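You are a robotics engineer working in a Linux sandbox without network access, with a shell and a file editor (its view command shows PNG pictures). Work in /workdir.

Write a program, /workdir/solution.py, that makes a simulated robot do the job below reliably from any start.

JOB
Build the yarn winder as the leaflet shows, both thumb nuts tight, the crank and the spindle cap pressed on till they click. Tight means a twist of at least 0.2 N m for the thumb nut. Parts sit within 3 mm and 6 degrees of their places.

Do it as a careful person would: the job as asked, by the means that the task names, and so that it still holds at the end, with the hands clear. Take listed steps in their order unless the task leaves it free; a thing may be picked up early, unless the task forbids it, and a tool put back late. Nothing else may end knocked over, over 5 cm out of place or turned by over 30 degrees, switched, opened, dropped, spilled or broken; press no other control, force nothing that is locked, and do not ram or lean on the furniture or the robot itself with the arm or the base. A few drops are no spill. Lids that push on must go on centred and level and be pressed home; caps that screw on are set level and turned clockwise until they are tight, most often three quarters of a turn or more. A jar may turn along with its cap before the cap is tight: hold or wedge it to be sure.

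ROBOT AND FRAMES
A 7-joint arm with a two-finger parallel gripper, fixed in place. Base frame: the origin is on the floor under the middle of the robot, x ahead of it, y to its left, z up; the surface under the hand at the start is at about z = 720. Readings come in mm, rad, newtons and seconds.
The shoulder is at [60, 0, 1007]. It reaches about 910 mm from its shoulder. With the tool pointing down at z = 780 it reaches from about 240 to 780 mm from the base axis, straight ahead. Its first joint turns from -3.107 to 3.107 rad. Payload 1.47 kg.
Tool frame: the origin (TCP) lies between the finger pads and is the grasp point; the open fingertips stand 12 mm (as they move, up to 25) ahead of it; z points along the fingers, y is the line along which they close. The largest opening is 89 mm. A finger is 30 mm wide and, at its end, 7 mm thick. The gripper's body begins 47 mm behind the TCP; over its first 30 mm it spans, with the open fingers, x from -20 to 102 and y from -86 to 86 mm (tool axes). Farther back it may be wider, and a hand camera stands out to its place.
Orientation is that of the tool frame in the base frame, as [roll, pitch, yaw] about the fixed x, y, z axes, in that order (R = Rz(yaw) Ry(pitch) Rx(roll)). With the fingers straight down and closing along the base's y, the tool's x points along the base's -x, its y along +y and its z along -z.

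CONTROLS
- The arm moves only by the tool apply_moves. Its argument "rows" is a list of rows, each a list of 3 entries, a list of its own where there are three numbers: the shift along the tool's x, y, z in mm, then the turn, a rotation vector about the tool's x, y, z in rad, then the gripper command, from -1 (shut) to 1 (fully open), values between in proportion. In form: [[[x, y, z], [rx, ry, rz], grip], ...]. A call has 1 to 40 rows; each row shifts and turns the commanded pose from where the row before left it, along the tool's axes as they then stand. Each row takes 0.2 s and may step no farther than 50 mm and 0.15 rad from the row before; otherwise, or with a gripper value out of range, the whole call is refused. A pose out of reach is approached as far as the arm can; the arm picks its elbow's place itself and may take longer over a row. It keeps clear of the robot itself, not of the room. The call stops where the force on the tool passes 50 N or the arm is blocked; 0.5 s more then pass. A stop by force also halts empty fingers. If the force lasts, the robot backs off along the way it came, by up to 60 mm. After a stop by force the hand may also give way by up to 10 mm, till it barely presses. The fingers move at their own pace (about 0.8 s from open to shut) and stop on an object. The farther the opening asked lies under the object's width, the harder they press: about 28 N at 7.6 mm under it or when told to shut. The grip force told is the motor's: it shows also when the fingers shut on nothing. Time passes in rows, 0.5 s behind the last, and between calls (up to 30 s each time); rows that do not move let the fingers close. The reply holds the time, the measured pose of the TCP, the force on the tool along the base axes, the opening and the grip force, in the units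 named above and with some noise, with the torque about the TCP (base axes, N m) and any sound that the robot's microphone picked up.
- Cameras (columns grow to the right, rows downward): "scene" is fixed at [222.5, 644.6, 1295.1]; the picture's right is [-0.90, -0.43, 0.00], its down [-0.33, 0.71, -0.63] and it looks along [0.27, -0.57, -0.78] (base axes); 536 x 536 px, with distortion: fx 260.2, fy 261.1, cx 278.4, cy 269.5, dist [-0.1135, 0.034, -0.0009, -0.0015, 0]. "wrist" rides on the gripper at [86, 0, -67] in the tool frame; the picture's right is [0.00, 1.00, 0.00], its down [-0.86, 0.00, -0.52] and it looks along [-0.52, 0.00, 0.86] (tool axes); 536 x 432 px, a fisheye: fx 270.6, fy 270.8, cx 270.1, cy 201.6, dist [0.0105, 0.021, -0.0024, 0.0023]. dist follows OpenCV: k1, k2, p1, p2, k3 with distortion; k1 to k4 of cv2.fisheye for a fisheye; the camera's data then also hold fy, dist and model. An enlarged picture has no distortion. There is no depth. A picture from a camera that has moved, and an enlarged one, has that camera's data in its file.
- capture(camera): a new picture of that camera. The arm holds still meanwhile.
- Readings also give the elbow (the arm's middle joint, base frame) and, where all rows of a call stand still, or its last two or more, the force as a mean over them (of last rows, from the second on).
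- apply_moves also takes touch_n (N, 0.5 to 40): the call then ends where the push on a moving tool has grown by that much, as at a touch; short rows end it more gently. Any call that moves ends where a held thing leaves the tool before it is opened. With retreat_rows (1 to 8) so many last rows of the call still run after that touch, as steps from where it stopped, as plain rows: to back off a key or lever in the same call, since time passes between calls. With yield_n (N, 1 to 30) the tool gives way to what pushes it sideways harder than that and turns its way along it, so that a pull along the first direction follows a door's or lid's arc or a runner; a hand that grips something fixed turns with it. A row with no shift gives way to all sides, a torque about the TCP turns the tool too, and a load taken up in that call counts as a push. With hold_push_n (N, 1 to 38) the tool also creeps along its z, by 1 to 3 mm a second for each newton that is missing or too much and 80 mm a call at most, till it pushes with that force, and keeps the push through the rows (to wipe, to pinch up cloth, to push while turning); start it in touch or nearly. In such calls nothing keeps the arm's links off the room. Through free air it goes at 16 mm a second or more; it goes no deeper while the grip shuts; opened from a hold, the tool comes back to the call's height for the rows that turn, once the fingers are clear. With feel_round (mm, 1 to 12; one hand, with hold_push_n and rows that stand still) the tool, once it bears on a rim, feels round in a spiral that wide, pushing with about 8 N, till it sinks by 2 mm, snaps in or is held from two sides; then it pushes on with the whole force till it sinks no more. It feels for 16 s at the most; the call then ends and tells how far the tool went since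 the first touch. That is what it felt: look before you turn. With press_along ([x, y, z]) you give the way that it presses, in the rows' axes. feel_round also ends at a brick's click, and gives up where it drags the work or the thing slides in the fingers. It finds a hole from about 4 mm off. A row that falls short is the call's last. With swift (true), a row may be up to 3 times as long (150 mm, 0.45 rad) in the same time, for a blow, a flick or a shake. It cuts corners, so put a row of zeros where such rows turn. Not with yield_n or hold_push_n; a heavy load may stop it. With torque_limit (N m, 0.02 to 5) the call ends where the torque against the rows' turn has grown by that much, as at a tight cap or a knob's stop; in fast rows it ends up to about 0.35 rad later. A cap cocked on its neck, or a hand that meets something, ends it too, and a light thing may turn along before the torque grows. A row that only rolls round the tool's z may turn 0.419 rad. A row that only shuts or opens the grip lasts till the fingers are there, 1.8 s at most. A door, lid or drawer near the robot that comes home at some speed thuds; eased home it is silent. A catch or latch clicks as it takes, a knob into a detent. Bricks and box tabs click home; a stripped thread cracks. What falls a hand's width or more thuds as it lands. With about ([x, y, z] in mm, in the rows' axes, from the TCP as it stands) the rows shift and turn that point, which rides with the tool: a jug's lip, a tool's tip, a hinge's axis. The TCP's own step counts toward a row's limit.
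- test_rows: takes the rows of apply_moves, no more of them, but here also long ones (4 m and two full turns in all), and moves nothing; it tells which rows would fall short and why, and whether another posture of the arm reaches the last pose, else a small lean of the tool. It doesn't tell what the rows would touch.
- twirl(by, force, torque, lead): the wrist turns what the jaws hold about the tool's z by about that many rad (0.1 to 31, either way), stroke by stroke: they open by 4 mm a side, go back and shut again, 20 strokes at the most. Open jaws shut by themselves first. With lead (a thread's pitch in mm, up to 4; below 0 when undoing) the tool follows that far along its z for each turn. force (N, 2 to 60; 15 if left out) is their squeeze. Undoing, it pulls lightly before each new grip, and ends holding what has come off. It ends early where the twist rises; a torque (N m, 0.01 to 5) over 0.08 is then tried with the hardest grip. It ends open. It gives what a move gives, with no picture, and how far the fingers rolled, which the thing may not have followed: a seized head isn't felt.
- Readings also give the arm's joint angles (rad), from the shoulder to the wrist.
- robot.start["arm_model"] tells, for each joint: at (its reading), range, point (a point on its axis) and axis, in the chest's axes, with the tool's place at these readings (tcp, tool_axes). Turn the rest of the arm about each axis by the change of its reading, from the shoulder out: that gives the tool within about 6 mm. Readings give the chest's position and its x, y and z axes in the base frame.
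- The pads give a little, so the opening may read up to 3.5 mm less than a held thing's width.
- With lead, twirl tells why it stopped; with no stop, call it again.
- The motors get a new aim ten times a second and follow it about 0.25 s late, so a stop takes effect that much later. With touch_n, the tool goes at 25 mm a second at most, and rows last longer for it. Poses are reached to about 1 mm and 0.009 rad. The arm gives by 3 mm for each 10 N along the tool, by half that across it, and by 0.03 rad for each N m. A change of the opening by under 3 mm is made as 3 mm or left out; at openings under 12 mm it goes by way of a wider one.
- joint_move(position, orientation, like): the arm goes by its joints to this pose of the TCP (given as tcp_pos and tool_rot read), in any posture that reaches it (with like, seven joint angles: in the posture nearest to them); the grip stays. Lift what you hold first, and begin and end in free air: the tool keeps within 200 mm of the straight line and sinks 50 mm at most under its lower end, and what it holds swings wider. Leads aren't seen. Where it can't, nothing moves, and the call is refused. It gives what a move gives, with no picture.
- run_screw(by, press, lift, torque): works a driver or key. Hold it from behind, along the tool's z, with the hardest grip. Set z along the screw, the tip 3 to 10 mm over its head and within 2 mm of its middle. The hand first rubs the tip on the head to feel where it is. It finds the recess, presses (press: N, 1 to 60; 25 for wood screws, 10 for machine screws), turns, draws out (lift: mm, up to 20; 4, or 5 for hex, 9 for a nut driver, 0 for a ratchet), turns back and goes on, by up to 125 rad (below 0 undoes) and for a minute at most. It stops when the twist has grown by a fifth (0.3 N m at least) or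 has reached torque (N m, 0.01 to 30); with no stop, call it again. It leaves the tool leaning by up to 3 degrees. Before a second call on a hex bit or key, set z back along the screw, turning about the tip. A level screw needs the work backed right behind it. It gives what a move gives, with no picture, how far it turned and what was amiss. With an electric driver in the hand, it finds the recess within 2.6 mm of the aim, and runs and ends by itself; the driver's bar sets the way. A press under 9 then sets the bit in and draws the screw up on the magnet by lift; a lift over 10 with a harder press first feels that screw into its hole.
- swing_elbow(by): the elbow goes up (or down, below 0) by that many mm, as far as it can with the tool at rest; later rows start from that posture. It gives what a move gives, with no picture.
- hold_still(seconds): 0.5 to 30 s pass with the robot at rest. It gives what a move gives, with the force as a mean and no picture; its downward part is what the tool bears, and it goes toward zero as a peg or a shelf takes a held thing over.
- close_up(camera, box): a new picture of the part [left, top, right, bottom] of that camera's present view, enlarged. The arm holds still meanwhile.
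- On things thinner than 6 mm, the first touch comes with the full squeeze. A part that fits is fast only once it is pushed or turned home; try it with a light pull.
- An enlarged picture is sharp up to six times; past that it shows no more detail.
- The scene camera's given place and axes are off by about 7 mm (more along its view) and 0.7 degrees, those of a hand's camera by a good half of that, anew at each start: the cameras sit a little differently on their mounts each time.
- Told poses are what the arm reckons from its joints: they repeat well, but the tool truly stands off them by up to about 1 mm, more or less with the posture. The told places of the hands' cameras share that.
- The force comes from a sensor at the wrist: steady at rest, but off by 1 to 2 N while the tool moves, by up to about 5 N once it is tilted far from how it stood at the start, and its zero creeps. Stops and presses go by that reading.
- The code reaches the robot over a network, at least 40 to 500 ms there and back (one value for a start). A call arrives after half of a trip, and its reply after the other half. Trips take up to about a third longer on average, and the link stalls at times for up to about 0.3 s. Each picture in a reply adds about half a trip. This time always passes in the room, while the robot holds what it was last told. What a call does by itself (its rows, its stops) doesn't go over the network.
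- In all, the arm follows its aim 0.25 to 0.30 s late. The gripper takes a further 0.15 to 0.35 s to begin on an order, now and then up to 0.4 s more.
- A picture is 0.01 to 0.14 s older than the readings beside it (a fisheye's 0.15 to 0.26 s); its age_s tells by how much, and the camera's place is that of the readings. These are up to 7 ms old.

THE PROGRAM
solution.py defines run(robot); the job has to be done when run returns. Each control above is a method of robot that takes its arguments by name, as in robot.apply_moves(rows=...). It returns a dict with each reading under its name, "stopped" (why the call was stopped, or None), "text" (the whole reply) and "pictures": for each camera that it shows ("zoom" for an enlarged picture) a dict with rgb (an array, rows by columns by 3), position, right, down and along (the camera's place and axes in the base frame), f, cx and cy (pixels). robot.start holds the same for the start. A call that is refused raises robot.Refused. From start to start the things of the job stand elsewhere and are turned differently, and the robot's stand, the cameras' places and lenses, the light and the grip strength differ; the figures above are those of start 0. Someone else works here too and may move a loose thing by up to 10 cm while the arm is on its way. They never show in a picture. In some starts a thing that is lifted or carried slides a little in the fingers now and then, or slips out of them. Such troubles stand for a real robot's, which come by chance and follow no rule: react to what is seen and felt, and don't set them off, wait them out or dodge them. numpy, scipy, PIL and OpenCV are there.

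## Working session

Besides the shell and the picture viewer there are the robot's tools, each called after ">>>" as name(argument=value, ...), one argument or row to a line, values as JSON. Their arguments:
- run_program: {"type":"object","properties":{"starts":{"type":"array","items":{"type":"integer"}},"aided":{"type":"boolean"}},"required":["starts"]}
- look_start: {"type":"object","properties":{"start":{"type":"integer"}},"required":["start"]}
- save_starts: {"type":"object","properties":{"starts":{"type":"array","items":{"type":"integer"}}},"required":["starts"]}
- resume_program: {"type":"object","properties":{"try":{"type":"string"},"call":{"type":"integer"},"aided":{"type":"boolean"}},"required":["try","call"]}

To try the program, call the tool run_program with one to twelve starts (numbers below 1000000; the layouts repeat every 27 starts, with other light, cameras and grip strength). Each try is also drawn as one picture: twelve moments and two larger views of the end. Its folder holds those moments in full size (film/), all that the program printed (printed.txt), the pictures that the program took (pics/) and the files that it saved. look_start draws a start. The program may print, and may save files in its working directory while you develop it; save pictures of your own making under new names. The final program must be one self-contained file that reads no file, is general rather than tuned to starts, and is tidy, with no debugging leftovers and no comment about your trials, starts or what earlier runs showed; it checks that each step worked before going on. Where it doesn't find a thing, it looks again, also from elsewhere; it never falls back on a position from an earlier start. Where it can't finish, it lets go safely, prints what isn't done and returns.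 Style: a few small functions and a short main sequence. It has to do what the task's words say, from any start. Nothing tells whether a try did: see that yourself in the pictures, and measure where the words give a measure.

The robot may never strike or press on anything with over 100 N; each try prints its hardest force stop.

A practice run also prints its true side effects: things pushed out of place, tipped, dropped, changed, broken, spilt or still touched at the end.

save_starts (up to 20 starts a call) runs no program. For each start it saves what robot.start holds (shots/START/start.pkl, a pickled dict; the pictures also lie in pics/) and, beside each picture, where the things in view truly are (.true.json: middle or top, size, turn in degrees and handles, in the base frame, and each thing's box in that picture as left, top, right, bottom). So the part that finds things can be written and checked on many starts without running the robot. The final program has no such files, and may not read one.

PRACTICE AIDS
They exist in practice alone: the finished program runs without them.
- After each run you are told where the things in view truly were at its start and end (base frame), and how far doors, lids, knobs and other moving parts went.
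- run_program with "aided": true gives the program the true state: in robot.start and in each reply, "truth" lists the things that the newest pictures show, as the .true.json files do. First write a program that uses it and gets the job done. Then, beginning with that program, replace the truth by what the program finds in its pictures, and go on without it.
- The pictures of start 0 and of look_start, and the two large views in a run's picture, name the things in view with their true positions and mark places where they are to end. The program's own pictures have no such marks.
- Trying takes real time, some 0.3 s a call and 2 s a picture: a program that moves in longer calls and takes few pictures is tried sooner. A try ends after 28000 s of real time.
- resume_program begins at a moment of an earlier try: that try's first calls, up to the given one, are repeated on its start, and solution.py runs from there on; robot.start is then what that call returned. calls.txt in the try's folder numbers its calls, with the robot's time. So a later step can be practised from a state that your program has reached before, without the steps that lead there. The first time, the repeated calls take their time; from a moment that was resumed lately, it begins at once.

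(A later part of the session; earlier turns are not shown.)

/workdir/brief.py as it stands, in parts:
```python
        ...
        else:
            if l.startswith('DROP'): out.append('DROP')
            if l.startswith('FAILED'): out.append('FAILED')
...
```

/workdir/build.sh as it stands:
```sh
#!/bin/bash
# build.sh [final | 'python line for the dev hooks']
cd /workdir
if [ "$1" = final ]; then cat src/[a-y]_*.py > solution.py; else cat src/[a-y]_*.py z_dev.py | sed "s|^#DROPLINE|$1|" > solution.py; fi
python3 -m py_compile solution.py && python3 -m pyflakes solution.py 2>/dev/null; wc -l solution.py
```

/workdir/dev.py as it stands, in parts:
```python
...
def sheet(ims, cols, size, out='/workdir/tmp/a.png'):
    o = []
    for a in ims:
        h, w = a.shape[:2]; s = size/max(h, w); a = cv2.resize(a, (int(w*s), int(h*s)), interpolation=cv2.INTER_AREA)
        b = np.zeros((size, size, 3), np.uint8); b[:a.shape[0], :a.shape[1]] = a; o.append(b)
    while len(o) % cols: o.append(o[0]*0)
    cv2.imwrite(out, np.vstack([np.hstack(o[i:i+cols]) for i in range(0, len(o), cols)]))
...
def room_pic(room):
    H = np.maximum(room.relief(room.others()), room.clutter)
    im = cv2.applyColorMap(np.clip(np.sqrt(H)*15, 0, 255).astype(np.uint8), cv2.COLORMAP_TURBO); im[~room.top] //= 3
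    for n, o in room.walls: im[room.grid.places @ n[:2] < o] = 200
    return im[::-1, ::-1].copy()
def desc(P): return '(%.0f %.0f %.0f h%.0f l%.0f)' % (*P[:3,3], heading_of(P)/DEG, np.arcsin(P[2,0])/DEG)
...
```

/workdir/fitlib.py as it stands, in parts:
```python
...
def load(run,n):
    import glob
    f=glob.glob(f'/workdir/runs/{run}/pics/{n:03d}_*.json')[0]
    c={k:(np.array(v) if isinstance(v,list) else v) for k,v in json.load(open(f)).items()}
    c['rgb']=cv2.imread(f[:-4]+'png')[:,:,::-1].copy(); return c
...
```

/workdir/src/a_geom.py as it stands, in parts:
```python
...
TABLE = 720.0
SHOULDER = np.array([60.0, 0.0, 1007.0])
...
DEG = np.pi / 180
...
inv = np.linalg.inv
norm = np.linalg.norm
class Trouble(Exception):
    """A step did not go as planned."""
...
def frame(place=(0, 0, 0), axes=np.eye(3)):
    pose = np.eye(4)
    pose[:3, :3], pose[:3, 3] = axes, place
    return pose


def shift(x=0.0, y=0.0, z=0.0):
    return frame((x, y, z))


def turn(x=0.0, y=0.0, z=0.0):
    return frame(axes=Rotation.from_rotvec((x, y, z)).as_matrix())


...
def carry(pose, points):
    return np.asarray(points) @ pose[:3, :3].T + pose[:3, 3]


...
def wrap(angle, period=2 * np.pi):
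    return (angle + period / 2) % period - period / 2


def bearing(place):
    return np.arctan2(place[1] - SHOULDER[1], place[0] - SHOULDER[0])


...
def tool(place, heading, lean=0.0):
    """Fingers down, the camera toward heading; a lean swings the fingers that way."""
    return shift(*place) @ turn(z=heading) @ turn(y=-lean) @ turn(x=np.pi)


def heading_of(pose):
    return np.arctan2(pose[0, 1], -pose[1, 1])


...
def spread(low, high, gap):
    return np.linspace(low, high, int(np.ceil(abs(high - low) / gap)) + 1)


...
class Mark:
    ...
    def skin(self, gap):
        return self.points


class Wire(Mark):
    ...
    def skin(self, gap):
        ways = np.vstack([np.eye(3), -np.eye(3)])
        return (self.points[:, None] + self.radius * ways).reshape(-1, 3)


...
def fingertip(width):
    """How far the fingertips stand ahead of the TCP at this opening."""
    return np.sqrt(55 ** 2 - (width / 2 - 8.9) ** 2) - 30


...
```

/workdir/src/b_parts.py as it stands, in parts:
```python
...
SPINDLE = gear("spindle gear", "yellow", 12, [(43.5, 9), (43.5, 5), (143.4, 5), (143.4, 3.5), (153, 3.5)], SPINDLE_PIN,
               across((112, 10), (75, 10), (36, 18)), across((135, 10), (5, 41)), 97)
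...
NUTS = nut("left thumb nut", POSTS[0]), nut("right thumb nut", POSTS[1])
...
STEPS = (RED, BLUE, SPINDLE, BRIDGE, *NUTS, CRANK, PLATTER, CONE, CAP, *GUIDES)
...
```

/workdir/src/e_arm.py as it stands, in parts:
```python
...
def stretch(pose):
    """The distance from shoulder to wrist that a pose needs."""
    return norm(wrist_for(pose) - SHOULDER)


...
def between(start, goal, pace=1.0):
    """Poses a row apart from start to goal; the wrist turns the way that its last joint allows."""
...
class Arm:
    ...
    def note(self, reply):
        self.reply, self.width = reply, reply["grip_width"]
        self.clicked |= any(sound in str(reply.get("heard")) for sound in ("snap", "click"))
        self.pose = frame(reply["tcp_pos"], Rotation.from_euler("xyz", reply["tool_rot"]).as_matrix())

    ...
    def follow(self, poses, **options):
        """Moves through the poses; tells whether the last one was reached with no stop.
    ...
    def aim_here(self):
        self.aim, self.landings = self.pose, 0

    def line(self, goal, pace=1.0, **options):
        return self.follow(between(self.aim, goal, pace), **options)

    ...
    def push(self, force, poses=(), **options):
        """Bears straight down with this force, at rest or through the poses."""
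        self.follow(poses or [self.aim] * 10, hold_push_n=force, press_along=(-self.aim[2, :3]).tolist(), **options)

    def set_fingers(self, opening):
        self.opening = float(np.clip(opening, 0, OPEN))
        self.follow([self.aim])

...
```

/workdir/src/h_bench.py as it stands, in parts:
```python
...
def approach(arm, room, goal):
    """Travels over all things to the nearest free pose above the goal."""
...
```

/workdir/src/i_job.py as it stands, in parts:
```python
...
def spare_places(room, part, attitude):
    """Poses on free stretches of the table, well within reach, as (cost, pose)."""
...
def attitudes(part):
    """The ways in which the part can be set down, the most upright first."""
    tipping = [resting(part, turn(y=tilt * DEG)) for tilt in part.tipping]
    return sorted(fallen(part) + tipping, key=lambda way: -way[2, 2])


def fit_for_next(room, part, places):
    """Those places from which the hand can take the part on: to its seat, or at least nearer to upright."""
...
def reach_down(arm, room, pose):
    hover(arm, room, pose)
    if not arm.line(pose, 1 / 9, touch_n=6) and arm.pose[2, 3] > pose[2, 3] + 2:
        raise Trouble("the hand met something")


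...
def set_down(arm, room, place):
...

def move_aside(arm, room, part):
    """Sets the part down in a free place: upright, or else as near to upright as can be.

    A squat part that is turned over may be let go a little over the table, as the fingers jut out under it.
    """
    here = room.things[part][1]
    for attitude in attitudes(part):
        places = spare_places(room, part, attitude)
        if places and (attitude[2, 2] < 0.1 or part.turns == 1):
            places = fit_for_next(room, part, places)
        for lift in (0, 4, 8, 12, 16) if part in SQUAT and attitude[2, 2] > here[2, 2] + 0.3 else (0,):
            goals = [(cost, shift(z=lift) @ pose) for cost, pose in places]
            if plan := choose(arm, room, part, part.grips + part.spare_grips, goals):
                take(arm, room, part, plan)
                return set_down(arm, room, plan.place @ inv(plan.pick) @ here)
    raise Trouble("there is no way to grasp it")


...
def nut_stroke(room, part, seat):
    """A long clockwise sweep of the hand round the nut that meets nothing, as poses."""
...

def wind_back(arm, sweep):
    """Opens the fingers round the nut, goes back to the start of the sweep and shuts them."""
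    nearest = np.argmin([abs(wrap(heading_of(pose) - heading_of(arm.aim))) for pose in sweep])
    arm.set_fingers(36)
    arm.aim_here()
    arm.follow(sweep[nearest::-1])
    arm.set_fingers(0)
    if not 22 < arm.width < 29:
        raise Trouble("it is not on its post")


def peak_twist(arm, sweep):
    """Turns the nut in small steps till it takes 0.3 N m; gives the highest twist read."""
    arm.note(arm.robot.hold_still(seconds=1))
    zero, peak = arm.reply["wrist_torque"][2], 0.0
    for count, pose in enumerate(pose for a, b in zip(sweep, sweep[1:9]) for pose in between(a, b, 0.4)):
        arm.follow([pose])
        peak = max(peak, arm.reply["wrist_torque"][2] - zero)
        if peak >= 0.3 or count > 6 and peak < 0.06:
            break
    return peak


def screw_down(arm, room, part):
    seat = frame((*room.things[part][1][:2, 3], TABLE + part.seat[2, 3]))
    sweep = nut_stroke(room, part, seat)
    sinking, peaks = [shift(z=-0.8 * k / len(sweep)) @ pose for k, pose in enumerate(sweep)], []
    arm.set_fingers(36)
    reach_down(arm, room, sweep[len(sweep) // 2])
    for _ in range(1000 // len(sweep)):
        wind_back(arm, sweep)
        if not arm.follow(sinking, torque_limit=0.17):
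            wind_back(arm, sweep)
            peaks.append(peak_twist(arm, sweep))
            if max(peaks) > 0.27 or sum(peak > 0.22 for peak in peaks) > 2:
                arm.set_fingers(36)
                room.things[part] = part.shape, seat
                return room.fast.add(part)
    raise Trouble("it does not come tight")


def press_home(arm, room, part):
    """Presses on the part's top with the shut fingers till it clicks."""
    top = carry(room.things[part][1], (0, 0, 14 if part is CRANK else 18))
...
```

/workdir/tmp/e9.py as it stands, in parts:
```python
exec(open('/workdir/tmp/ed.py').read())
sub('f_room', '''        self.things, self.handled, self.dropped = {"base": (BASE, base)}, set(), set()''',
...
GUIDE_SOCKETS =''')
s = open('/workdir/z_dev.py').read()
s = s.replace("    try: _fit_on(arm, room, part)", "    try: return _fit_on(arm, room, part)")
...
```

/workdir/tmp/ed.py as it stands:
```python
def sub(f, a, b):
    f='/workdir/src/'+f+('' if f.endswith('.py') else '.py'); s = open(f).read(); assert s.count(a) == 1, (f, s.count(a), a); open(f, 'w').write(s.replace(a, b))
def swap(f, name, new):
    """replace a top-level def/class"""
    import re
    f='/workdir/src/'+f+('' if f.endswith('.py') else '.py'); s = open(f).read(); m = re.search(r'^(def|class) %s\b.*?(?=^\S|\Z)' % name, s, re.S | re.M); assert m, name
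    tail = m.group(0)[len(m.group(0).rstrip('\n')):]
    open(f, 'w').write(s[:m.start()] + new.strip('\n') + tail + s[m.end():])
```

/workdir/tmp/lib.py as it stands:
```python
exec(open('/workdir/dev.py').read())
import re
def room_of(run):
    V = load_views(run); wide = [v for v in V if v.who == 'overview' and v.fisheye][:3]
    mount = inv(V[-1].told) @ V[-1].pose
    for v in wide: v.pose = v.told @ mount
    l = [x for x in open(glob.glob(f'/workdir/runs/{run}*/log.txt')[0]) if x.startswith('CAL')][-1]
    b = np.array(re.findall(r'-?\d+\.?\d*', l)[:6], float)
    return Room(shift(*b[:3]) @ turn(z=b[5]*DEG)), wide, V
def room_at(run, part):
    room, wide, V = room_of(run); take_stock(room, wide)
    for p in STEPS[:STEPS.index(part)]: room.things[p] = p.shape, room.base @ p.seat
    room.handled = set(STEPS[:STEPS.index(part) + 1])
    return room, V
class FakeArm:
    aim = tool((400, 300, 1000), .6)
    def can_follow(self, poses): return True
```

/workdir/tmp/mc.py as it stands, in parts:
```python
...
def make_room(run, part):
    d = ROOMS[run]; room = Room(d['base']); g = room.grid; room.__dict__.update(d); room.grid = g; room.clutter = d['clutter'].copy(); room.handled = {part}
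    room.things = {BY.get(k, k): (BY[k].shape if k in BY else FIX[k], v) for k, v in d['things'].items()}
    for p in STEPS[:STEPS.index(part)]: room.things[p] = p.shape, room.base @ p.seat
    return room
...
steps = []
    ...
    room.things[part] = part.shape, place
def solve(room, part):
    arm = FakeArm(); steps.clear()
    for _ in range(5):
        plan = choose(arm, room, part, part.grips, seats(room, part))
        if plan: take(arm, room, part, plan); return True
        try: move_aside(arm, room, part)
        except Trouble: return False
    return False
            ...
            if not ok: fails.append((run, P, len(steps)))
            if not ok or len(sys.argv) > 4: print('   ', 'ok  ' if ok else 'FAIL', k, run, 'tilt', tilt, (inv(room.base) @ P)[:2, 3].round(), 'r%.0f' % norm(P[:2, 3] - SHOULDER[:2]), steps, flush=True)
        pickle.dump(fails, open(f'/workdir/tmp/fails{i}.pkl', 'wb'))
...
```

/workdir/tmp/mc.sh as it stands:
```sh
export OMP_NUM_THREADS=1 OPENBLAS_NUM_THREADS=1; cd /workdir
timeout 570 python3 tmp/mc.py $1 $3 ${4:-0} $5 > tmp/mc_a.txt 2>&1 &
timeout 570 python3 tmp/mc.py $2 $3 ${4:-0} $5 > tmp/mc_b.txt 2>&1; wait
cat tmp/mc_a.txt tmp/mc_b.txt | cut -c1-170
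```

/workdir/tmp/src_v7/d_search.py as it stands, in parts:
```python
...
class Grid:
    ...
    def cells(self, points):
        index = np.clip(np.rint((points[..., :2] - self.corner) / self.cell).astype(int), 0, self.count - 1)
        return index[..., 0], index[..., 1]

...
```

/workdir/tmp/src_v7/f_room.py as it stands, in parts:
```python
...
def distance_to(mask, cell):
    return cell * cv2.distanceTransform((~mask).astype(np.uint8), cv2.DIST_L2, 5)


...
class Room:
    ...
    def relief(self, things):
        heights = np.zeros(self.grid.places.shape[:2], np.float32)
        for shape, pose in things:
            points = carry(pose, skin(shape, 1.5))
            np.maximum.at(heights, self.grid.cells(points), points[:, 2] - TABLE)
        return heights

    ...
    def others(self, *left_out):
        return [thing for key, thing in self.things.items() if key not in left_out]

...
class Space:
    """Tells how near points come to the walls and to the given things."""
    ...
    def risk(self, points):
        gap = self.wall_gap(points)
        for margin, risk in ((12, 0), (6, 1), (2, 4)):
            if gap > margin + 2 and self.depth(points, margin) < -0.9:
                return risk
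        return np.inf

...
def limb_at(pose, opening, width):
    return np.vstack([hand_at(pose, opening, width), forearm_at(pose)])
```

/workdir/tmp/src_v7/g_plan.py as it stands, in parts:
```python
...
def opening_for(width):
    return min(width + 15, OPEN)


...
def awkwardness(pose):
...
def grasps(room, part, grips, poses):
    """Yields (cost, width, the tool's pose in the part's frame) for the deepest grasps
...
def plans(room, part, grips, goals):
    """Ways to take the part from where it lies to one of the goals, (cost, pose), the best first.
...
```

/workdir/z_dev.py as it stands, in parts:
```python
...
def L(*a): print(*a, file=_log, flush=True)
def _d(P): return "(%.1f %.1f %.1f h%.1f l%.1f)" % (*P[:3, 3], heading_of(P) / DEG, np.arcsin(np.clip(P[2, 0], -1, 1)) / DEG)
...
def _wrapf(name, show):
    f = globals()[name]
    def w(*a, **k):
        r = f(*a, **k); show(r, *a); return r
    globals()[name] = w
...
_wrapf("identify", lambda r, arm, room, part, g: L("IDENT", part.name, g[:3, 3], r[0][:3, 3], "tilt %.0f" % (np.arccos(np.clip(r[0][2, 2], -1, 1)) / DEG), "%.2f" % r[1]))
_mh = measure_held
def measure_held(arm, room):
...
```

```bash
cd /workdir && python3 - <<'E'
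exec(open('/workdir/tmp/ed.py').read())
swap('i_job','wind_back','''
def wind_back(arm, sweep):
    """Opens the fingers round the nut, goes back to the start of the sweep and shuts them.

    Gives the twist that the wrist read while they were open.
    """
    nearest = np.argmin([abs(wrap(heading_of(pose) - heading_of(arm.aim))) for pose in sweep])
    arm.set_fingers(36)
    arm.aim_here()
    arm.follow(sweep[nearest::-1])
    zero = arm.reply["wrist_torque"][2]
    arm.set_fingers(0)
    if not 22 < arm.width < 29:
        raise Trouble("it is not on its post")
    return zero
''')
swap('i_job','peak_twist','''
def peak_twist(arm, sweep):
    """Turns the nut in small steps till it takes 0.3 N m; gives the highest twist read."""
    zero, peak = wind_back(arm, sweep), 0.0
    for count, pose in enumerate(pose for a, b in zip(sweep, sweep[1:9]) for pose in between(a, b, 0.4)):
        arm.follow([pose])
        peak = max(peak, arm.reply["wrist_torque"][2] - zero)
        if peak >= 0.3 or count > 8 and peak < 0.08:
            break
    return peak
''')
swap('i_job','screw_down','''
def screw_down(arm, room, part):
    """Spins the nut down in long strokes and, once it resists, tightens it against the wrist's reading."""
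    seat = frame((*room.things[part][1][:2, 3], TABLE + part.seat[2, 3]))
    sweep = nut_stroke(room, part, seat)
    sinking, peaks = [shift(z=-0.8 * k / len(sweep)) @ pose for k, pose in enumerate(sweep)], [0.0]
    arm.set_fingers(36)
    reach_down(arm, room, sweep[len(sweep) // 2])
    for _ in range(1000 // len(sweep)):
        if peaks[-1] < 0.18:
            wind_back(arm, sweep)
            if arm.follow(sinking, torque_limit=0.17):
                continue
        peaks.append(peak_twist(arm, sweep))
        if max(peaks) > 0.28 or sum(peak > 0.225 for peak in peaks) > 2:
            arm.set_fingers(36)
            room.things[part] = part.shape, seat
            return room.fast.add(part)
    raise Trouble("it does not come tight")
''')
sub('i_job','''def move_aside(arm, room, part):''','''def slides(room, part):
    """Level shifts that take the part into the open without sweeping over other things, as (cost, shift)."""
    points = carry(room.things[part][1], skin(part.shape, 4))
    heights = np.maximum(room.relief(room.others(part)), room.clutter) + 1000 * ~room.top
    room_round, found = distance_to(heights > 1, room.grid.cell), []
    for angle, length in product(range(0, 360, 15), (25, 40, 55, 70)):
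        way = carry(turn(z=angle * DEG), length * X)
        track = np.vstack([points + way * share for share in spread(4, length, 4) / length])
        blocked = np.mean(heights[room.grid.cells(track)] > track[:, 2] - TABLE + 2) * length
        far = norm((points.mean(0) + way - SHOULDER)[:2])
        cramped = max(35 - room_round[room.grid.cells(points + way)].min(), 0)
        found.append((30 * blocked + cramped / 4 + max(far - 640, 0) / 10 + length / 40, way))
    return sorted(found, key=lambda entry: entry[0])[:24]


def slide_plan(room, part):
    """Where the shut fingers may bear on the part's top, and where they then take it."""
    points = carry(room.things[part][1], skin(part.shape, 2))
    top = points[points[:, 2] > points[:, 2].max() - 1.5]
    top, space, best = np.r_[top[:, :2].mean(0), top[:, 2].max()], Space(room, room.others(part)), (30, None, None)
    starts = [tool(top, bearing(top) + swing * DEG, lean * DEG) @ shift(13 * np.sign(lean), 0, -fingertip(0))
              for swing, lean in product(range(-150, 151, 15), (0, -15, 15, 30, 45))]
    for (cost, way), start in product(slides(room, part), sorted(starts, key=awkwardness)):
        cost += awkwardness(start)
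        if cost < best[0]:
            cost += max(space.risk(limb_at(shift(*way * share) @ start, 0, 0)) for share in (0, 0.33, 0.67, 1))
            best = min(best, (cost, start, shift(*way) @ start), key=lambda entry: entry[0])
    return best[1:]


def slide_out(arm, room, part):
    """Slides a part that can't be grasped where it lies, with the shut fingers pressing lightly on it."""
    start, end = slide_plan(room, part)
    if start is None:
        raise Trouble("there is no way to grasp it")
    arm.set_fingers(0)
    reach_down(arm, room, shift(z=8) @ start)
    arm.line(shift(z=-6) @ start, 1 / 16, touch_n=2)
    arm.push(4, between(arm.aim, end @ inv(start) @ arm.aim, 1 / 20))
    room.things[part] = part.shape, end @ inv(start) @ room.things[part][1]
    room.handled.add(part)
    room.dropped.add(part)
    approach(arm, room, arm.aim)


def move_aside(arm, room, part):''')
sub('i_job','''                return set_down(arm, room, plan.place @ inv(plan.pick) @ here)
    raise Trouble("there is no way to grasp it")''','''                return set_down(arm, room, plan.place @ inv(plan.pick) @ here)
    return slide_out(arm, room, part)''')
E
cat > tmp/t48.py <<'E'
exec(open('/workdir/tmp/lib.py').read())
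part = NUTS[1]; room, V = room_at('027_start48', part)
room.note(part, shift(628, 353, TABLE))
t = time.time(); a, b = slide_plan(room, part); print(desc(a), desc(b), time.time() - t, (inv(room.base) @ a)[:3, 3], (inv(room.base) @ b)[:3, 3])
print([(round(c, 1), w[:2].round()) for c, w in slides(room, part)[:8]])
E
python3 tmp/t48.py
```

```text
(628 353 758 h137 l0) (614 406 758 h137 l0) 2.9878320693969727 [83.24 78.82 37.75] [ 35.66 106.39  37.75]
[(np.float64(6.0), array([-14.,  53.])), (np.float64(6.5), array([-10.,  39.])), (np.float64(7.0), array([-35.,  61.])), (np.float64(7.0), array([-18.,  68.])), (np.float64(7.3), array([ 0., 55.])), (np.float64(7.3), array([ 0., 40.])), (np.float64(7.7), array([-6., 24.])), (np.float64(7.8), array([-27.,  48.]))]
```

```bash
cd /workdir && python3 - <<'E'
s=open('tmp/mc.py').read()
s=s.replace("def solve(room, part):","""def slide_out(arm, room, part):
    a, b = slide_plan(room, part)
    if a is None: raise Trouble('none')
    room.things[part] = part.shape, b @ inv(a) @ room.things[part][1]; steps.append('SLIDE %.0f' % norm((b - a)[:3, 3])); slid.append(1)
slid = []
def solve(room, part):""").replace("steps.clear()\n    for _ in range(5)","steps.clear(); slid.clear()\n    for _ in range(7)").replace("if not ok or len(sys.argv) > 4","if not ok or slid or len(sys.argv) > 4")
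open('tmp/mc.py','w').write(s)
E
bash tmp/mc.sh 4,5,9,7 6,8,10,11,2 16 11
```

```text
    ok   3 024_start13 tilt 50 [-7. 67.] r659 ['SLIDE 40', ' w26 l0/50 c13']
    ok   4 024_start11 tilt 90 [-80. -76.] r501 ['SLIDE 40', ' w26 l0/40 c10 t50 h0', ' w26 l40/-10 c11']
    ok   6 024_start13 tilt 90 [-12.  67.] r658 ['SLIDE 40', ' w26 l0/40 c9 t50 h0', ' w26 l40/-10 c11']
    FAIL 14 023_start4 tilt 180 [158. 124.] r732 []
left thumb nut {0: '4/4 (1.0 steps)', 50: '3/3 (1.3 steps)', 90: '4/4 (2.2 steps)', 180: '4/5 (1.8 steps)'} 240s
    ok   0 023_start9 tilt 50 [ 55. -78.] r524 ['SLIDE 25', ' w26 l10/-40 c14']
    ok   2 024_start16 tilt 90 [-54.  62.] r635 ['SLIDE 40', ' w26 l10/50 c10 t50 h0', ' w26 l40/-10 c11']
right thumb nut {0: '5/5 (1.0 steps)', 50: '4/4 (1.2 steps)', 90: '3/3 (2.3 steps)', 180: '4/4 (2.2 steps)'} 189s
spindle cap {0: '3/3 (1.0 steps)', 90: '3/3 (1.7 steps)', 180: '10/10 (2.1 steps)'} 98s
    ok   3 022_start2 tilt 92 [136. -76.] r507 ['SLIDE 55', ' w14 l4/4 c24 t92 h-1', ' w16 l52/-40 c25 t0 h-0', ' w24 l-0/0 c4']
winder crank {0: '4/4 (1.0 steps)', 92: '12/12 (2.9 steps)'} 82s
winding cone {0: '9/9 (1.0 steps)', 97: '7/7 (1.6 steps)'} 42s
    ok   15 024_start14 tilt 90 [241. 187.] r862 ['SLIDE 70', ' w16 l50/-40 c26']
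tall yarn guide {90: '16/16 (1.8 steps)'} 120s
short yarn guide {90: '16/16 (1.6 steps)'} 86s
    FAIL 8 024_start14 tilt 97 [309. -20.] r728 ['SLIDE 40', 'SLIDE 25', 'SLIDE 25', 'SLIDE 25', 'SLIDE 25', 'SLIDE 25', 'SLIDE 25']
spindle gear {0: '8/8 (1.0 steps)', 97: '7/8 (2.4 steps)'} 93s
```

```bash
cd /workdir && cat > tmp/t49.py <<'E'
exec(open('/workdir/tmp/mc.py').read().split("if __name__")[0])
ims=[]
for i in map(int, sys.argv[1].split(',')):
  for run, P, n in pickle.load(open(f'/workdir/tmp/fails{i}.pkl', 'rb')):
    part = STEPS[i]; room = make_room(run, part); room.things[part] = part.shape, P
    ims.append(room_pic(room)); print([(round(c, 1), w[:2].round()) for c, w in slides(room, part)[:5]])
    print(solve(room, part), steps); ims.append(room_pic(room))
sheet(ims, 4, 420)
E
python3 tmp/t49.py 4,2
```

```text
[(np.float64(8.7), array([-53.,  14.])), (np.float64(9.2), array([-40.,   0.])), (np.float64(9.7), array([-22., -13.])), (np.float64(9.8), array([-18., -18.])), (np.float64(10.1), array([-68.,  18.]))]
False []
[(np.float64(10.1), array([ -0., -40.])), (np.float64(10.4), array([-10., -39.])), (np.float64(10.4), array([ 10., -39.])), (np.float64(10.8), array([ 13., -22.])), (np.float64(11.0), array([ 18., -18.]))]
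False ['SLIDE 40', 'SLIDE 25', 'SLIDE 25', 'SLIDE 25', 'SLIDE 25', 'SLIDE 25', 'SLIDE 25']
```

View /workdir/tmp/a.png

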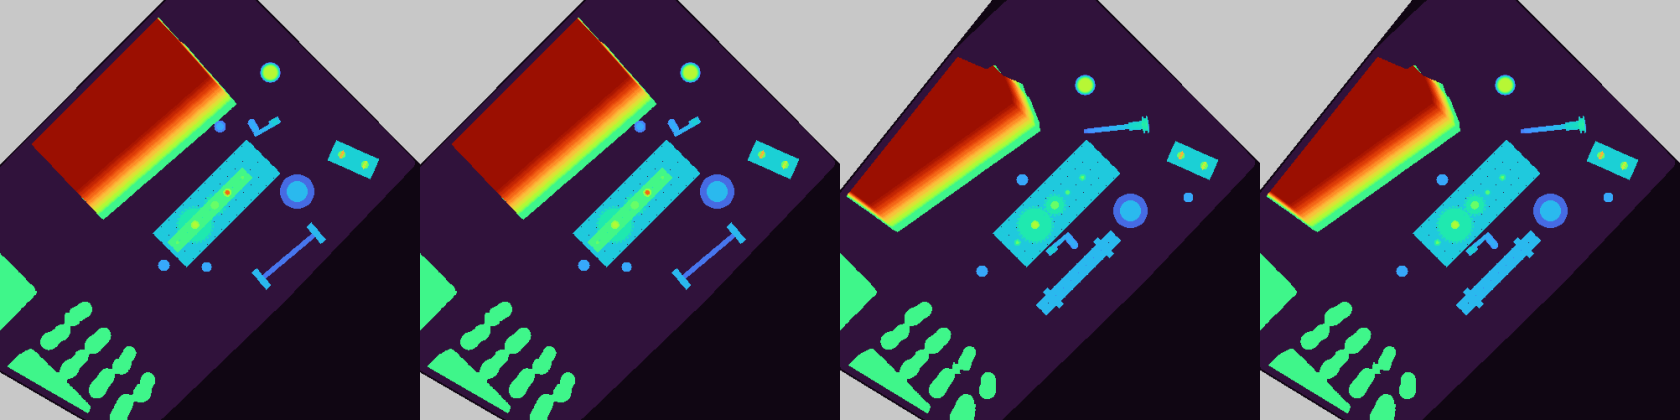

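```bash
cd /workdir && cat > tmp/t50.py <<'E'
exec(open('/workdir/tmp/mc.py').read().split("if __name__")[0])
run, P, n = pickle.load(open(f'/workdir/tmp/fails2.pkl', 'rb'))[0]
part = SPINDLE; room = make_room(run, part); room.things[part] = part.shape, P
print(P.round(2))
for att in attitudes(part):
    pl = spare_places(room, part, att); print('att', att[2,2].round(2), len(pl), end=' ')
    if att[2,2] < .1: pl = fit_for_next(room, part, pl); print(len(pl), end=' ')
    print(len(plans(room, part, part.grips + part.spare_grips, pl)))
here = P; space = Space(room, room.others(part))
roll = turn(z=-np.arctan2(here[2, 1], -here[2, 0]))
starts = [(0, here @ roll @ turn(z=2 * np.pi * k / part.turns)) for k in range(part.turns)]
for side in (starts[0][1], starts[0][1] @ turn(z=np.pi)):
  G = list(grasps(room, part, part.grips + part.spare_grips, (side, pl[0][1]))); print(len(G))
  rows = sorted([(stretch(side @ g), w, g[2,3], awkwardness(side @ g), space.risk(limb_at(side @ g, opening_for(w), w)), desc(side @ g)) for c, w, g in G])
  for r in rows[:400:25]: print('%.0f w%.0f z%.0f awk %.1f risk %.0f %s' % r)
E
python3 tmp/t50.py
```

```text
[[ -0.99   0.06  -0.11 786.43]
 [ -0.1    0.13   0.99  54.53]
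 [  0.07   0.99  -0.12 742.38]
 [  0.     0.     0.     1.  ]]
att 1.0 120 0
att -0.12 90 68 0
874
652 w41 z-7 awk inf risk 0 (787 49 758 h-84 l7)
652 w18 z41 awk inf risk 0 (782 96 752 h96 l3)
652 w10 z75 awk inf risk 0 (778 131 752 h-84 l-13)
652 w41 z14 awk inf risk 0 (785 71 758 h96 l3)
653 w41 z17 awk inf risk 0 (784 72 749 h-84 l7)
653 w10 z65 awk inf risk 0 (779 121 749 h96 l3)
653 w18 z41 awk inf risk 0 (782 98 758 h-84 l-13)
653 w18 z36 awk inf risk 0 (782 93 757 h96 l13)
653 w41 z-9 awk inf risk 0 (787 47 754 h-84 l-3)
654 w18 z30 awk inf risk 0 (783 86 754 h96 l13)
654 w41 z1 awk inf risk 0 (786 57 758 h96 l-17)
654 w41 z8 awk inf risk 0 (785 64 758 h96 l-17)
655 w41 z13 awk inf risk 0 (785 69 755 h-84 l-13)
655 w41 z20 awk inf risk 0 (784 77 757 h96 l-17)
656 w41 z0 awk inf risk 0 (786 56 756 h96 l13)
657 w10 z120 awk inf risk 4 (773 176 750 h96 l3)
0
```

```bash
cd /workdir && sed -i 's|max(far - 640, 0) / 10 + length / 40|max(far - 640, 0) / 5 + length / 40|' src/i_job.py && python3 - <<'E'
s=open('/workdir/z_dev.py').read()
s=s.replace('_mh = measure_held','''_wrapf("slide_plan", lambda r, room, part: L("SLIDE", part.name, r[0] is not None and (_d(r[0]), _d(r[1]))))
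_mh = measure_held''')
open('/workdir/z_dev.py','w').write(s)
s=open('/workdir/brief.py').read()
s=s.replace("            if l.startswith('DROP')","            if l.startswith('SLIDE'): out.append('SLIDE' + ('-' if 'False' in l else ''))\n            if l.startswith('DROP')")
open('/workdir/brief.py','w').write(s)
E
./build.sh 'DROPS = dict(red=1, blue=1, spindle=1, bridge=1, nut=1, crank=1, platter=1, cone=1, cap=1, guide=1); SEED = 3'
```

```text
1938 solution.py
```

>>> run_program(
  starts=[48,49,5,6,11,20],
)

```text
start 48: the program ran to its end; ended at 3102 s after 1604 calls; force stops 0; side effects: none; picture: runs/029_start48/film.png
truly, at the start (base frame, mm): red gear middle [170.0, 426.0, 747.0], turned -39.0 degrees; blue gear middle [525.0, 518.0, 735.0], turned 56.0 degrees; spindle gear middle [762.0, 255.0, 796.0], turned -78.0 degrees; gear bridge middle [364.0, 223.0, 734.0], turned -45.0 degrees; cone platter middle [559.0, 116.0, 729.0], turned -51.0 degrees; winding cone middle [669.0, 342.0, 761.0], turned -166.0 degrees; tall yarn guide middle [722.0, 106.0, 794.0], turned 19.0 degrees; short yarn guide middle [665.0, 87.0, 772.0], turned 19.0 degrees; thumb nut middle [337.0, 166.0, 727.0], turned 16.0 degrees; thumb nut middle [616.0, 395.0, 727.0], turned 8.0 degrees; winder crank middle [460.0, 242.0, 730.0], turned 161.0 degrees; spindle cap middle [385.0, 288.0, 729.0], turned -164.0 degrees; blue braiding bobbin middle [106.0, 502.0, 738.0], turned -45.0 degrees; green braiding bobbin middle [167.0, 547.0, 738.0], turned -45.0 degrees; red braiding bobbin middle [53.0, 555.0, 738.0], turned -45.0 degrees; yellow braiding bobbin middle [114.0, 600.0, 738.0], turned -45.0 degrees
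truly, at the end (base frame, mm): red gear middle [477.0, 393.0, 772.0], turned -67.0 degrees; blue gear middle [524.0, 345.0, 760.0], turned -7.0 degrees; gear bridge middle [513.0, 357.0, 762.0], turned -45.0 degrees; cone platter middle [554.0, 315.0, 797.0], turned -73.0 degrees; winding cone middle [554.0, 315.0, 847.0], turned 117.0 degrees; tall yarn guide middle [646.0, 267.0, 792.0], turned -44.0 degrees; short yarn guide middle [603.0, 224.0, 770.0], turned 135.0 degrees; thumb nut middle [590.0, 280.0, 773.0], turned 64.0 degrees; thumb nut middle [435.0, 435.0, 773.0], turned 58.0 degrees; winder crank middle [461.0, 376.0, 808.0], turned -45.0 degrees; spindle cap middle [554.0, 315.0, 898.0], turned -166.0 degrees; leaflet middle [728.0, 540.0, 853.0], turned -43.0 degrees; bridge rest middle [364.0, 223.0, 725.0], turned -45.0 degrees
red gear: it slipped from the fingers
blue gear: it slipped from the fingers
spindle gear: it slipped from the fingers
gear bridge: it slipped from the fingers
left thumb nut: it slipped from the fingers
left thumb nut: it slipped from the fingers
winder crank: it slipped from the fingers
cone platter: it slipped from the fingers
winding cone: it slipped from the fingers
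spindle cap: it slipped from the fingers
tall yarn guide: it slipped from the fingers
The yarn winder is built.

start 49: the program ran to its end; ended at 1078 s after 424 calls; force stops 0; side effects: none; picture: runs/029_start49/film.png
truly, at the start (base frame, mm): red gear middle [179.0, 470.0, 747.0], turned 131.0 degrees; blue gear middle [443.0, 636.0, 735.0], turned 59.0 degrees; spindle gear middle [800.0, 362.0, 796.0], turned -146.0 degrees; gear bridge middle [314.0, 328.0, 734.0], turned -49.0 degrees; cone platter middle [520.0, 284.0, 729.0], turned -140.0 degrees; winding cone middle [549.0, 542.0, 761.0], turned -125.0 degrees; tall yarn guide middle [565.0, 196.0, 794.0], turned 72.0 degrees; short yarn guide middle [546.0, 139.0, 772.0], turned 72.0 degrees; thumb nut middle [348.0, 582.0, 727.0], turned -132.0 degrees; thumb nut middle [230.0, 618.0, 727.0], turned -123.0 degrees; winder crank middle [651.0, 284.0, 730.0], turned 150.0 degrees; spindle cap middle [669.0, 188.0, 729.0], turned 86.0 degrees; guide block middle [556.0, 168.0, 732.0], turned -18.0 degrees; bridge rest middle [314.0, 328.0, 725.0], turned -49.0 degrees
truly, at the end (base frame, mm): red gear middle [442.0, 499.0, 772.0], turned 135.0 degrees; blue gear middle [489.0, 452.0, 760.0], turned 90.0 degrees; spindle gear middle [888.0, 379.0, 733.0], turned -13.0 degrees; gear bridge middle [314.0, 328.0, 734.0], turned -49.0 degrees; cone platter middle [520.0, 284.0, 729.0], turned -140.0 degrees; winding cone middle [549.0, 542.0, 761.0], turned -125.0 degrees; tall yarn guide middle [565.0, 196.0, 794.0], turned 72.0 degrees; short yarn guide middle [546.0, 139.0, 772.0], turned 72.0 degrees; thumb nut middle [348.0, 582.0, 727.0], turned -132.0 degrees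; thumb nut middle [230.0, 618.0, 727.0], turned -123.0 degrees; winder crank middle [651.0, 284.0, 730.0], turned 150.0 degrees; spindle cap middle [669.0, 188.0, 729.0], turned 86.0 degrees; leaflet middle [680.0, 632.0, 853.0], turned -50.0 degrees; guide block middle [556.0, 168.0, 732.0], turned -18.0 degrees
red gear: it slipped from the fingers
red gear: it slipped from the fingers
blue gear: it slipped from the fingers
spindle gear: it slipped from the fingers
spindle gear: there is no way to grasp it
spindle gear: there is no way to grasp it
spindle gear: there is no way to grasp it
spindle gear: there is no way to grasp it
Stopped: the spindle gear could not be fitted. Not done: spindle gear, gear bridge, left thumb nut, right thumb nut, winder crank, cone platter, winding cone, spindle cap, tall yarn guide, short yarn guide.

start 5: the program ran to its end; ended at 2825 s after 1414 calls; force stops 0; side effects: none; picture: runs/029_start5/film.png
truly, at the start (base frame, mm): red gear middle [168.0, 610.0, 747.0], turned 99.0 degrees; blue gear middle [208.0, 481.0, 735.0], turned -68.0 degrees; spindle gear middle [622.0, 337.0, 796.0], turned -26.0 degrees; gear bridge middle [212.0, 340.0, 734.0], turned -33.0 degrees; cone platter middle [366.0, 211.0, 729.0], turned 166.0 degrees; winding cone middle [550.0, 258.0, 761.0], turned -143.0 degrees; tall yarn guide middle [554.0, 136.0, 794.0], turned 21.0 degrees; short yarn guide middle [499.0, 114.0, 772.0], turned 21.0 degrees; thumb nut middle [177.0, 258.0, 727.0], turned 47.0 degrees; thumb nut middle [408.0, 573.0, 727.0], turned -66.0 degrees; winder crank middle [485.0, 429.0, 730.0], turned -23.0 degrees; spindle cap middle [273.0, 179.0, 729.0], turned -1.0 degrees; guide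 block middle [527.0, 125.0, 732.0], turned -69.0 degrees; bridge rest middle [212.0, 340.0, 725.0], turned -33.0 degrees
truly, at the end (base frame, mm): red gear middle [336.0, 463.0, 772.0], turned 68.0 degrees; blue gear middle [383.0, 416.0, 760.0], turned -88.0 degrees; gear bridge middle [372.0, 428.0, 762.0], turned -45.0 degrees; cone platter middle [413.0, 386.0, 797.0], turned 174.0 degrees; winding cone middle [412.0, 386.0, 847.0], turned 45.0 degrees; tall yarn guide middle [504.0, 337.0, 792.0], turned -45.0 degrees; short yarn guide middle [462.0, 295.0, 770.0], turned 135.0 degrees; thumb nut middle [449.0, 350.0, 773.0], turned 34.0 degrees; thumb nut middle [293.0, 506.0, 773.0], turned -88.0 degrees; winder crank middle [321.0, 446.0, 808.0], turned -41.0 degrees; spindle cap middle [413.0, 386.0, 898.0], turned 1.0 degrees; leaflet middle [637.0, 540.0, 853.0], turned -48.0 degrees; bridge rest middle [211.0, 339.0, 725.0], turned -32.0 degrees
red gear: it slipped from the fingers
blue gear: it slipped from the fingers
spindle gear: it slipped from the fingers
gear bridge: it slipped from the fingers
left thumb nut: it slipped from the fingers
winder crank: it slipped from the fingers
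cone platter: it slipped from the fingers
winding cone: it slipped from the fingers
spindle cap: it slipped from the fingers
tall yarn guide: it slipped from the fingers
The yarn winder is built.

start 6: the program ran to its end; ended at 2645 s after 1283 calls; force stops 0; side effects: none; picture: runs/029_start6/film.png
truly, at the start (base frame, mm): red gear middle [474.0, 242.0, 747.0], turned 111.0 degrees; blue gear middle [652.0, 350.0, 735.0], turned -100.0 degrees; spindle gear middle [685.0, 97.0, 796.0], turned 108.0 degrees; gear bridge middle [347.0, 212.0, 734.0], turned -42.0 degrees; cone platter middle [744.0, 239.0, 729.0], turned 134.0 degrees; winding cone middle [791.0, 153.0, 761.0], turned 172.0 degrees; tall yarn guide middle [595.0, 59.0, 794.0], turned 44.0 degrees; short yarn guide middle [552.0, 18.0, 772.0], turned 44.0 degrees; thumb nut middle [614.0, 133.0, 727.0], turned 13.0 degrees; thumb nut middle [376.0, 553.0, 727.0], turned -130.0 degrees; winder crank middle [519.0, 107.0, 730.0], turned 144.0 degrees; spindle cap middle [570.0, 174.0, 729.0], turned 11.0 degrees; guide block middle [574.0, 39.0, 732.0], turned -46.0 degrees; bridge rest middle [347.0, 212.0, 725.0], turned -42.0 degrees
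truly, at the end (base frame, mm): red gear middle [477.0, 393.0, 772.0], turned 122.0 degrees; blue gear middle [524.0, 346.0, 760.0], turned -89.0 degrees; spindle gear middle [554.0, 315.0, 821.0], turned -80.0 degrees; gear bridge middle [512.0, 357.0, 762.0], turned -45.0 degrees; cone platter middle [714.0, 247.0, 729.0], turned 138.0 degrees; winding cone middle [942.0, 195.0, 738.0], turned 134.0 degrees; tall yarn guide middle [645.0, 267.0, 792.0], turned 135.0 degrees; short yarn guide middle [603.0, 224.0, 770.0], turned 135.0 degrees; thumb nut middle [590.0, 280.0, 773.0], turned 145.0 degrees; thumb nut middle [435.0, 435.0, 773.0], turned 179.0 degrees; winder crank middle [461.0, 376.0, 808.0], turned -45.0 degrees; spindle cap middle [554.0, 315.0, 898.0], turned -6.0 degrees; leaflet middle [697.0, 580.0, 853.0], turned -48.0 degrees; bridge rest middle [348.0, 213.0, 725.0], turned -42.0 degrees
red gear: it has moved
red gear: it slipped from the fingers
blue gear: it slipped from the fingers
spindle gear: it slipped from the fingers
gear bridge: it slipped from the fingers
left thumb nut: it slipped from the fingers
winder crank: it slipped from the fingers
cone platter: it slipped from the fingers
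cone platter: the hand met something
cone platter: the hand met something
cone platter: the hand met something
cone platter: the hand met something
FAILED cone platter
winding cone: it slipped from the fingers
winding cone: there is no way to grasp it
winding cone: there is no way to grasp it
winding cone: there is no way to grasp it
winding cone: there is no way to grasp it
FAILED winding cone
spindle cap: it slipped from the fingers
tall yarn guide: it slipped from the fingers
The yarn winder is built.

start 11: the program ran to its end; ended at 3665 s after 1613 calls; force stops 0; side effects: none; picture: runs/029_start11/film.png
truly, at the start (base frame, mm): red gear middle [208.0, 467.0, 747.0], turned 35.0 degrees; blue gear middle [289.0, 543.0, 735.0], turned -9.0 degrees; spindle gear middle [580.0, -20.0, 796.0], turned 38.0 degrees; gear bridge middle [330.0, 266.0, 734.0], turned -49.0 degrees; cone platter middle [603.0, 192.0, 729.0], turned -125.0 degrees; winding cone middle [661.0, 357.0, 761.0], turned -160.0 degrees; tall yarn guide middle [529.0, 124.0, 794.0], turned 64.0 degrees; short yarn guide middle [503.0, 70.0, 772.0], turned 64.0 degrees; thumb nut middle [368.0, 325.0, 727.0], turned -115.0 degrees; thumb nut middle [269.0, 241.0, 727.0], turned 100.0 degrees; winder crank middle [662.0, 107.0, 730.0], turned 15.0 degrees; spindle cap middle [468.0, 225.0, 729.0], turned -139.0 degrees; bridge rest middle [330.0, 266.0, 725.0], turned -49.0 degrees; green braiding bobbin middle [132.0, 582.0, 738.0], turned -45.0 degrees; blue braiding bobbin middle [70.0, 537.0, 738.0], turned -45.0 degrees; red braiding bobbin middle [177.0, 644.0, 738.0], turned -45.0 degrees
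truly, at the end (base frame, mm): red gear middle [442.0, 428.0, 772.0], turned 161.0 degrees; blue gear middle [489.0, 381.0, 760.0], turned 23.0 degrees; gear bridge middle [477.0, 392.0, 762.0], turned -45.0 degrees; cone platter middle [519.0, 351.0, 797.0], turned -73.0 degrees; winding cone middle [519.0, 351.0, 847.0], turned -171.0 degrees; tall yarn guide middle [610.0, 302.0, 792.0], turned -44.0 degrees; short yarn guide middle [568.0, 260.0, 770.0], turned 135.0 degrees; thumb nut middle [555.0, 315.0, 773.0], turned -81.0 degrees; thumb nut middle [399.0, 470.0, 773.0], turned 154.0 degrees; winder crank middle [425.0, 412.0, 808.0], turned -47.0 degrees; spindle cap middle [519.0, 351.0, 898.0], turned -139.0 degrees; leaflet middle [635.0, 620.0, 853.0], turned -39.0 degrees; bridge rest middle [331.0, 267.0, 725.0], turned -49.0 degrees
red gear: it has moved
red gear: it slipped from the fingers
blue gear: it slipped from the fingers
spindle gear: it slipped from the fingers
gear bridge: it slipped from the fingers
left thumb nut: it slipped from the fingers
winder crank: it slipped from the fingers
cone platter: it slipped from the fingers
winding cone: it slipped from the fingers
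spindle cap: it slipped from the fingers
tall yarn guide: it slipped from the fingers
The yarn winder is built.

start 20: the program ran to its end; ended at 3130 s after 1432 calls; force stops 0; side effects: none; picture: runs/029_start20/film.png
truly, at the start (base frame, mm): red gear middle [233.0, 418.0, 747.0], turned 49.0 degrees; blue gear middle [407.0, 528.0, 735.0], turned 58.0 degrees; spindle gear middle [813.0, 116.0, 796.0], turned 127.0 degrees; gear bridge middle [415.0, 167.0, 734.0], turned -43.0 degrees; cone platter middle [580.0, 113.0, 729.0], turned -45.0 degrees; winding cone middle [714.0, 99.0, 761.0], turned -176.0 degrees; tall yarn guide middle [650.0, 6.0, 794.0], turned 18.0 degrees; short yarn guide middle [593.0, -13.0, 772.0], turned 18.0 degrees; thumb nut middle [675.0, 337.0, 727.0], turned -150.0 degrees; thumb nut middle [751.0, 218.0, 727.0], turned -122.0 degrees; winder crank middle [538.0, 190.0, 730.0], turned 0.0 degrees; spindle cap middle [791.0, 40.0, 729.0], turned -9.0 degrees; bridge rest middle [415.0, 167.0, 725.0], turned -43.0 degrees; leaflet middle [749.0, 457.0, 853.0], turned -43.0 degrees; guide block middle [622.0, -3.0, 732.0], turned -72.0 degrees
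truly, at the end (base frame, mm): red gear middle [512.0, 357.0, 773.0], turned 96.0 degrees; blue gear middle [560.0, 310.0, 760.0], turned 45.0 degrees; spindle gear middle [590.0, 280.0, 821.0], turned 132.0 degrees; gear bridge middle [547.0, 322.0, 762.0], turned -45.0 degrees; cone platter middle [590.0, 280.0, 797.0], turned -4.0 degrees; winding cone middle [589.0, 281.0, 847.0], turned -158.0 degrees; tall yarn guide middle [781.0, 279.0, 728.0], turned 44.0 degrees; short yarn guide middle [639.0, 189.0, 770.0], turned 134.0 degrees; thumb nut middle [470.0, 400.0, 773.0], turned -109.0 degrees; thumb nut middle [626.0, 244.0, 773.0], turned -61.0 degrees; winder crank middle [496.0, 341.0, 808.0], turned -45.0 degrees; spindle cap middle [644.0, 224.0, 751.0], turned -21.0 degrees; leaflet middle [749.0, 457.0, 853.0], turned -43.0 degrees; bridge rest middle [415.0, 167.0, 725.0], turned -43.0 degrees
red gear: it slipped from the fingers
blue gear: it slipped from the fingers
blue gear: it has moved
spindle gear: it slipped from the fingers
gear bridge: it slipped from the fingers
left thumb nut: it slipped from the fingers
winder crank: the rows must be a list of 1 to 40 entries
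cone platter: it slipped from the fingers
winding cone: it slipped from the fingers
spindle cap: it slipped from the fingers
spindle cap: it is nowhere to be seen
spindle cap: it is nowhere to be seen
spindle cap: it is nowhere to be seen
spindle cap: it is nowhere to be seen
FAILED spindle cap
tall yarn guide: it slipped from the fingers
tall yarn guide: there is no way to grasp it
tall yarn guide: there is no way to grasp it
tall yarn guide: there is no way to grasp it
tall yarn guide: there is no way to grasp it
FAILED tall yarn guide
The yarn winder is built.
```

```bash
cd /workdir; python3 brief.py 029 | sed -E 's/ =-?[0-9.]+//g; s/ P\.[0-9]+//g; s/ g-?[0-9]+//g' | cut -c1-1200
```

```text
029_start11 |red c3 |red c3 DROP UT ID.73@17 |red c4 l17/0 |blue c4 DROP UT ID.68@2 |blue c5 l1/0 |spindle c4 DROP UT ID.52@0 |spindle c2 |bridge c8 THUD DROP UT ID.66@0 |bridge:- SLIDE UT ID.64@0 |bridge:- SLIDE UT ID.62@0 |bridge:- SLIDE UT ID.66@0 |bridge:- SLIDE UT ID.68@1 |bridge:- SLIDE UT ID.68@0 |bridge:- SLIDE UT ID.66@0 |bridge:- SLIDE UT ID.65@0 |bridge:- |bridge c19 |bridge c8 |left c4 DROP UT ID.00@0 ID.84@0 |left c4 UT ID.07@61 ID.83@0 |right c6 |crank:- |crank c24 l-4/-4 DROP UT ID.48@92 ID.44@92 ID.40@92 ID.12@14 ID.11@13 |crank:- |crank c24 l-4/-4 |crank:- |crank c26 l52/-40 |crank c4 FR SNAP |platter c15 l40/40 THUD DROP UT ID.06@80 ID.75@170 |platter:- |platter c28 l-41/70 UT ID.69@0 |platter c15 l39/40 |cone c3 DROP UT ID.60@97 |cone:- |cone c10 l3/3 |cone c15 l-37/60 |cap c4 DROP UT ID.56@1 |cap c4 SNAP |tall c2 DROP UT ID.60@90 |tall c27 l-19/70 |tall c2 |short c2 
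029_start20 |red c3 DROP UT ID.79@0 |red c3 |blue c4 DROP UT ID.78@0 |blue c4 UT ID.80@0 |blue c4 |spindle c4 l20/20 DROP UT ID.62@0 |spindle c3 l10/10 |bridge c6 DROP UT ID.86@14 |bridge c19 l-5/-0 |left c7 DROP UT ID.83@61 |left c18 l-10/50 |right c8 l10/10 |crank:- |crank c32 l-42/50 |crank:- |crank c27 l-42/50 |crank c4 SNAP |platter c15 l40/40 DROP UT ID.63@0 |platter c16 l40/40 FR |cone c2 THUD DROP UT ID.02@97 ID.63@97 |cone c16 l-27/70 |cap c9 l20/20 THUD DROP UT ID.00@0 ID.04@86 ID.01@0 ID.01@90 UT ID.01@90 ID.05@103 ID.02@180 ID.01@90 UT ID.01@90 ID.02@90 ID.01@90 UT ID.00@90 ID.06@71 ID.02@180 FAILED |tall c3 DROP UT ID.07@19 ID.65@90 |tall:- SLIDE UT ID.67@90 |tall:- SLIDE UT ID.62@90 |tall:- SLIDE UT ID.63@90 |tall:- SLIDE UT ID.67@90 |tall:- SLIDE- |tall:- SLIDE- |tall:- SLIDE- |tall:- SLIDE- FAILED |short c3 
029_start48 |red c2 DROP UT ID.73@0 |red c2 |blue c4 DROP UT ID.73@0 |blue c4 |spindle c4 l10/10 DROP UT ID.70@0 |spindle c4 l10/10 |bridge c8 THUD DROP UT ID.83@0 |bridge:- SLIDE UT ID.83@0 |bridge:- SLIDE UT ID.92@0 |bridge:- SLIDE UT ID.91@0 |bridge:- SLIDE UT ID.82@0 |bridge c27 l50/50 |left c5 SLIP UT ID.85@0 |left c5 DROP UT ID.01@132 ID.79@180 |left:- |left c23 l60/-40 UT ID.66@90 |left:- |left c10 l-0/-40 UT ID.83@0 |left c4 |right c6 |crank:- |crank c23 l4/4 DROP UT ID.57@95 |crank:- |crank c30 l54/-40 |crank c4 FR SNAP PH |platter c15 l40/40 DROP UT ID.69@21 |platter c15 l-19/-40 |cone c2 DROP UT ID.63@96 |cone:- |cone c10 l3/3 s5 |cone c15 l-27/70 |cap c4 THUD DROP UT ID.79@0 |cap c10 FR SNAP |tall c3 DROP UT ID.64@0 |tall c3 |short c3 
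029_start49 |red c3 DROP UT ID.83@0 |red c3 SLIP UT ID.82@0 |red c3 |blue c5 l10/10 DROP UT ID.01@0 ID.82@179 |blue:- |blue c17 l20/-28 UT ID.25@164 ID.63@131 |blue:- |blue c17 l60/-40 UT ID.79@0 |blue c4 UT ID.05@2 ID.69@0 |spindle c7 l30/30 DROP UT ID.81@97 |spindle:- SLIDE- |spindle:- SLIDE- |spindle:- SLIDE- |spindle:- SLIDE- FAILED 
029_start5 |red c3 DROP UT ID.75@0 |red c3 |blue c4 DROP UT ID.00@0 ID.84@132 |blue:- |blue c19 l3/2 UT ID.72@131 |blue:- |blue c17 l61/-40 UT ID.80@0 |blue c4 |spindle c2 DROP UT ID.69@0 |spindle c2 |bridge c7 DROP UT ID.89@0 |bridge c7 |left c4 DROP UT ID.00@0 ID.87@1 |left c4 |right c7 |right c7 l5/10 |crank:- |crank c31 l2/2 DROP UT ID.12@12 ID.62@0 |crank:- |crank c14 |crank c4 FR SNAP PH |platter c15 l40/40 DROP UT ID.65@0 |platter c15 l40/40 |cone c2 DROP UT ID.69@97 |cone:- SLIDE UT ID.67@97 |cone:- |cone c13 l-3/-3 |cone c16 l-37/60 |cap c5 DROP UT ID.70@1 |cap c4 SNAP |tall c3 DROP UT ID.66@77 |tall c17 l-26/50 |tall c3 |short c3 
029_start6 |red c3 |red c3 DROP UT ID.81@0 |red c3 |blue c4 DROP UT ID.76@0 |blue c4 |spindle c2 DROP UT ID.62@87 |spindle c15 l36/-50 |bridge c8 THUD DROP UT ID.83@0 |bridge:- SLIDE UT ID.87@0 |bridge c9 |left c4 DROP UT ID.01@50 ID.85@0 |left c4 |right c6 |crank:- |crank c26 l-4/-4 DROP UT ID.59@92 |crank:- |crank c28 l-2/-2 |crank:- |crank c26 l52/-40 |crank c4 SNAP |platter c19 l40/40 THUD DROP UT ID.70@0 |platter c19 l40/40 LEANT LEANT LEANT |platter c19 l40/40 LEANT LEANT LEANT |platter c19 l40/40 LEANT LEANT LEANT |platter c19 l40/40 LEANT LEANT LEANT FAILED |cone c4 l10/10 THUD DROP UT ID.57@97 |cone:- SLIDE- |cone:- SLIDE- |cone:- SLIDE- |cone:- SLIDE- FAILED |cap c4 DROP UT ID.70@0 |cap c4 SNAP |tall c2 DROP UT ID.63@0 |tall c2 |short c2 
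```

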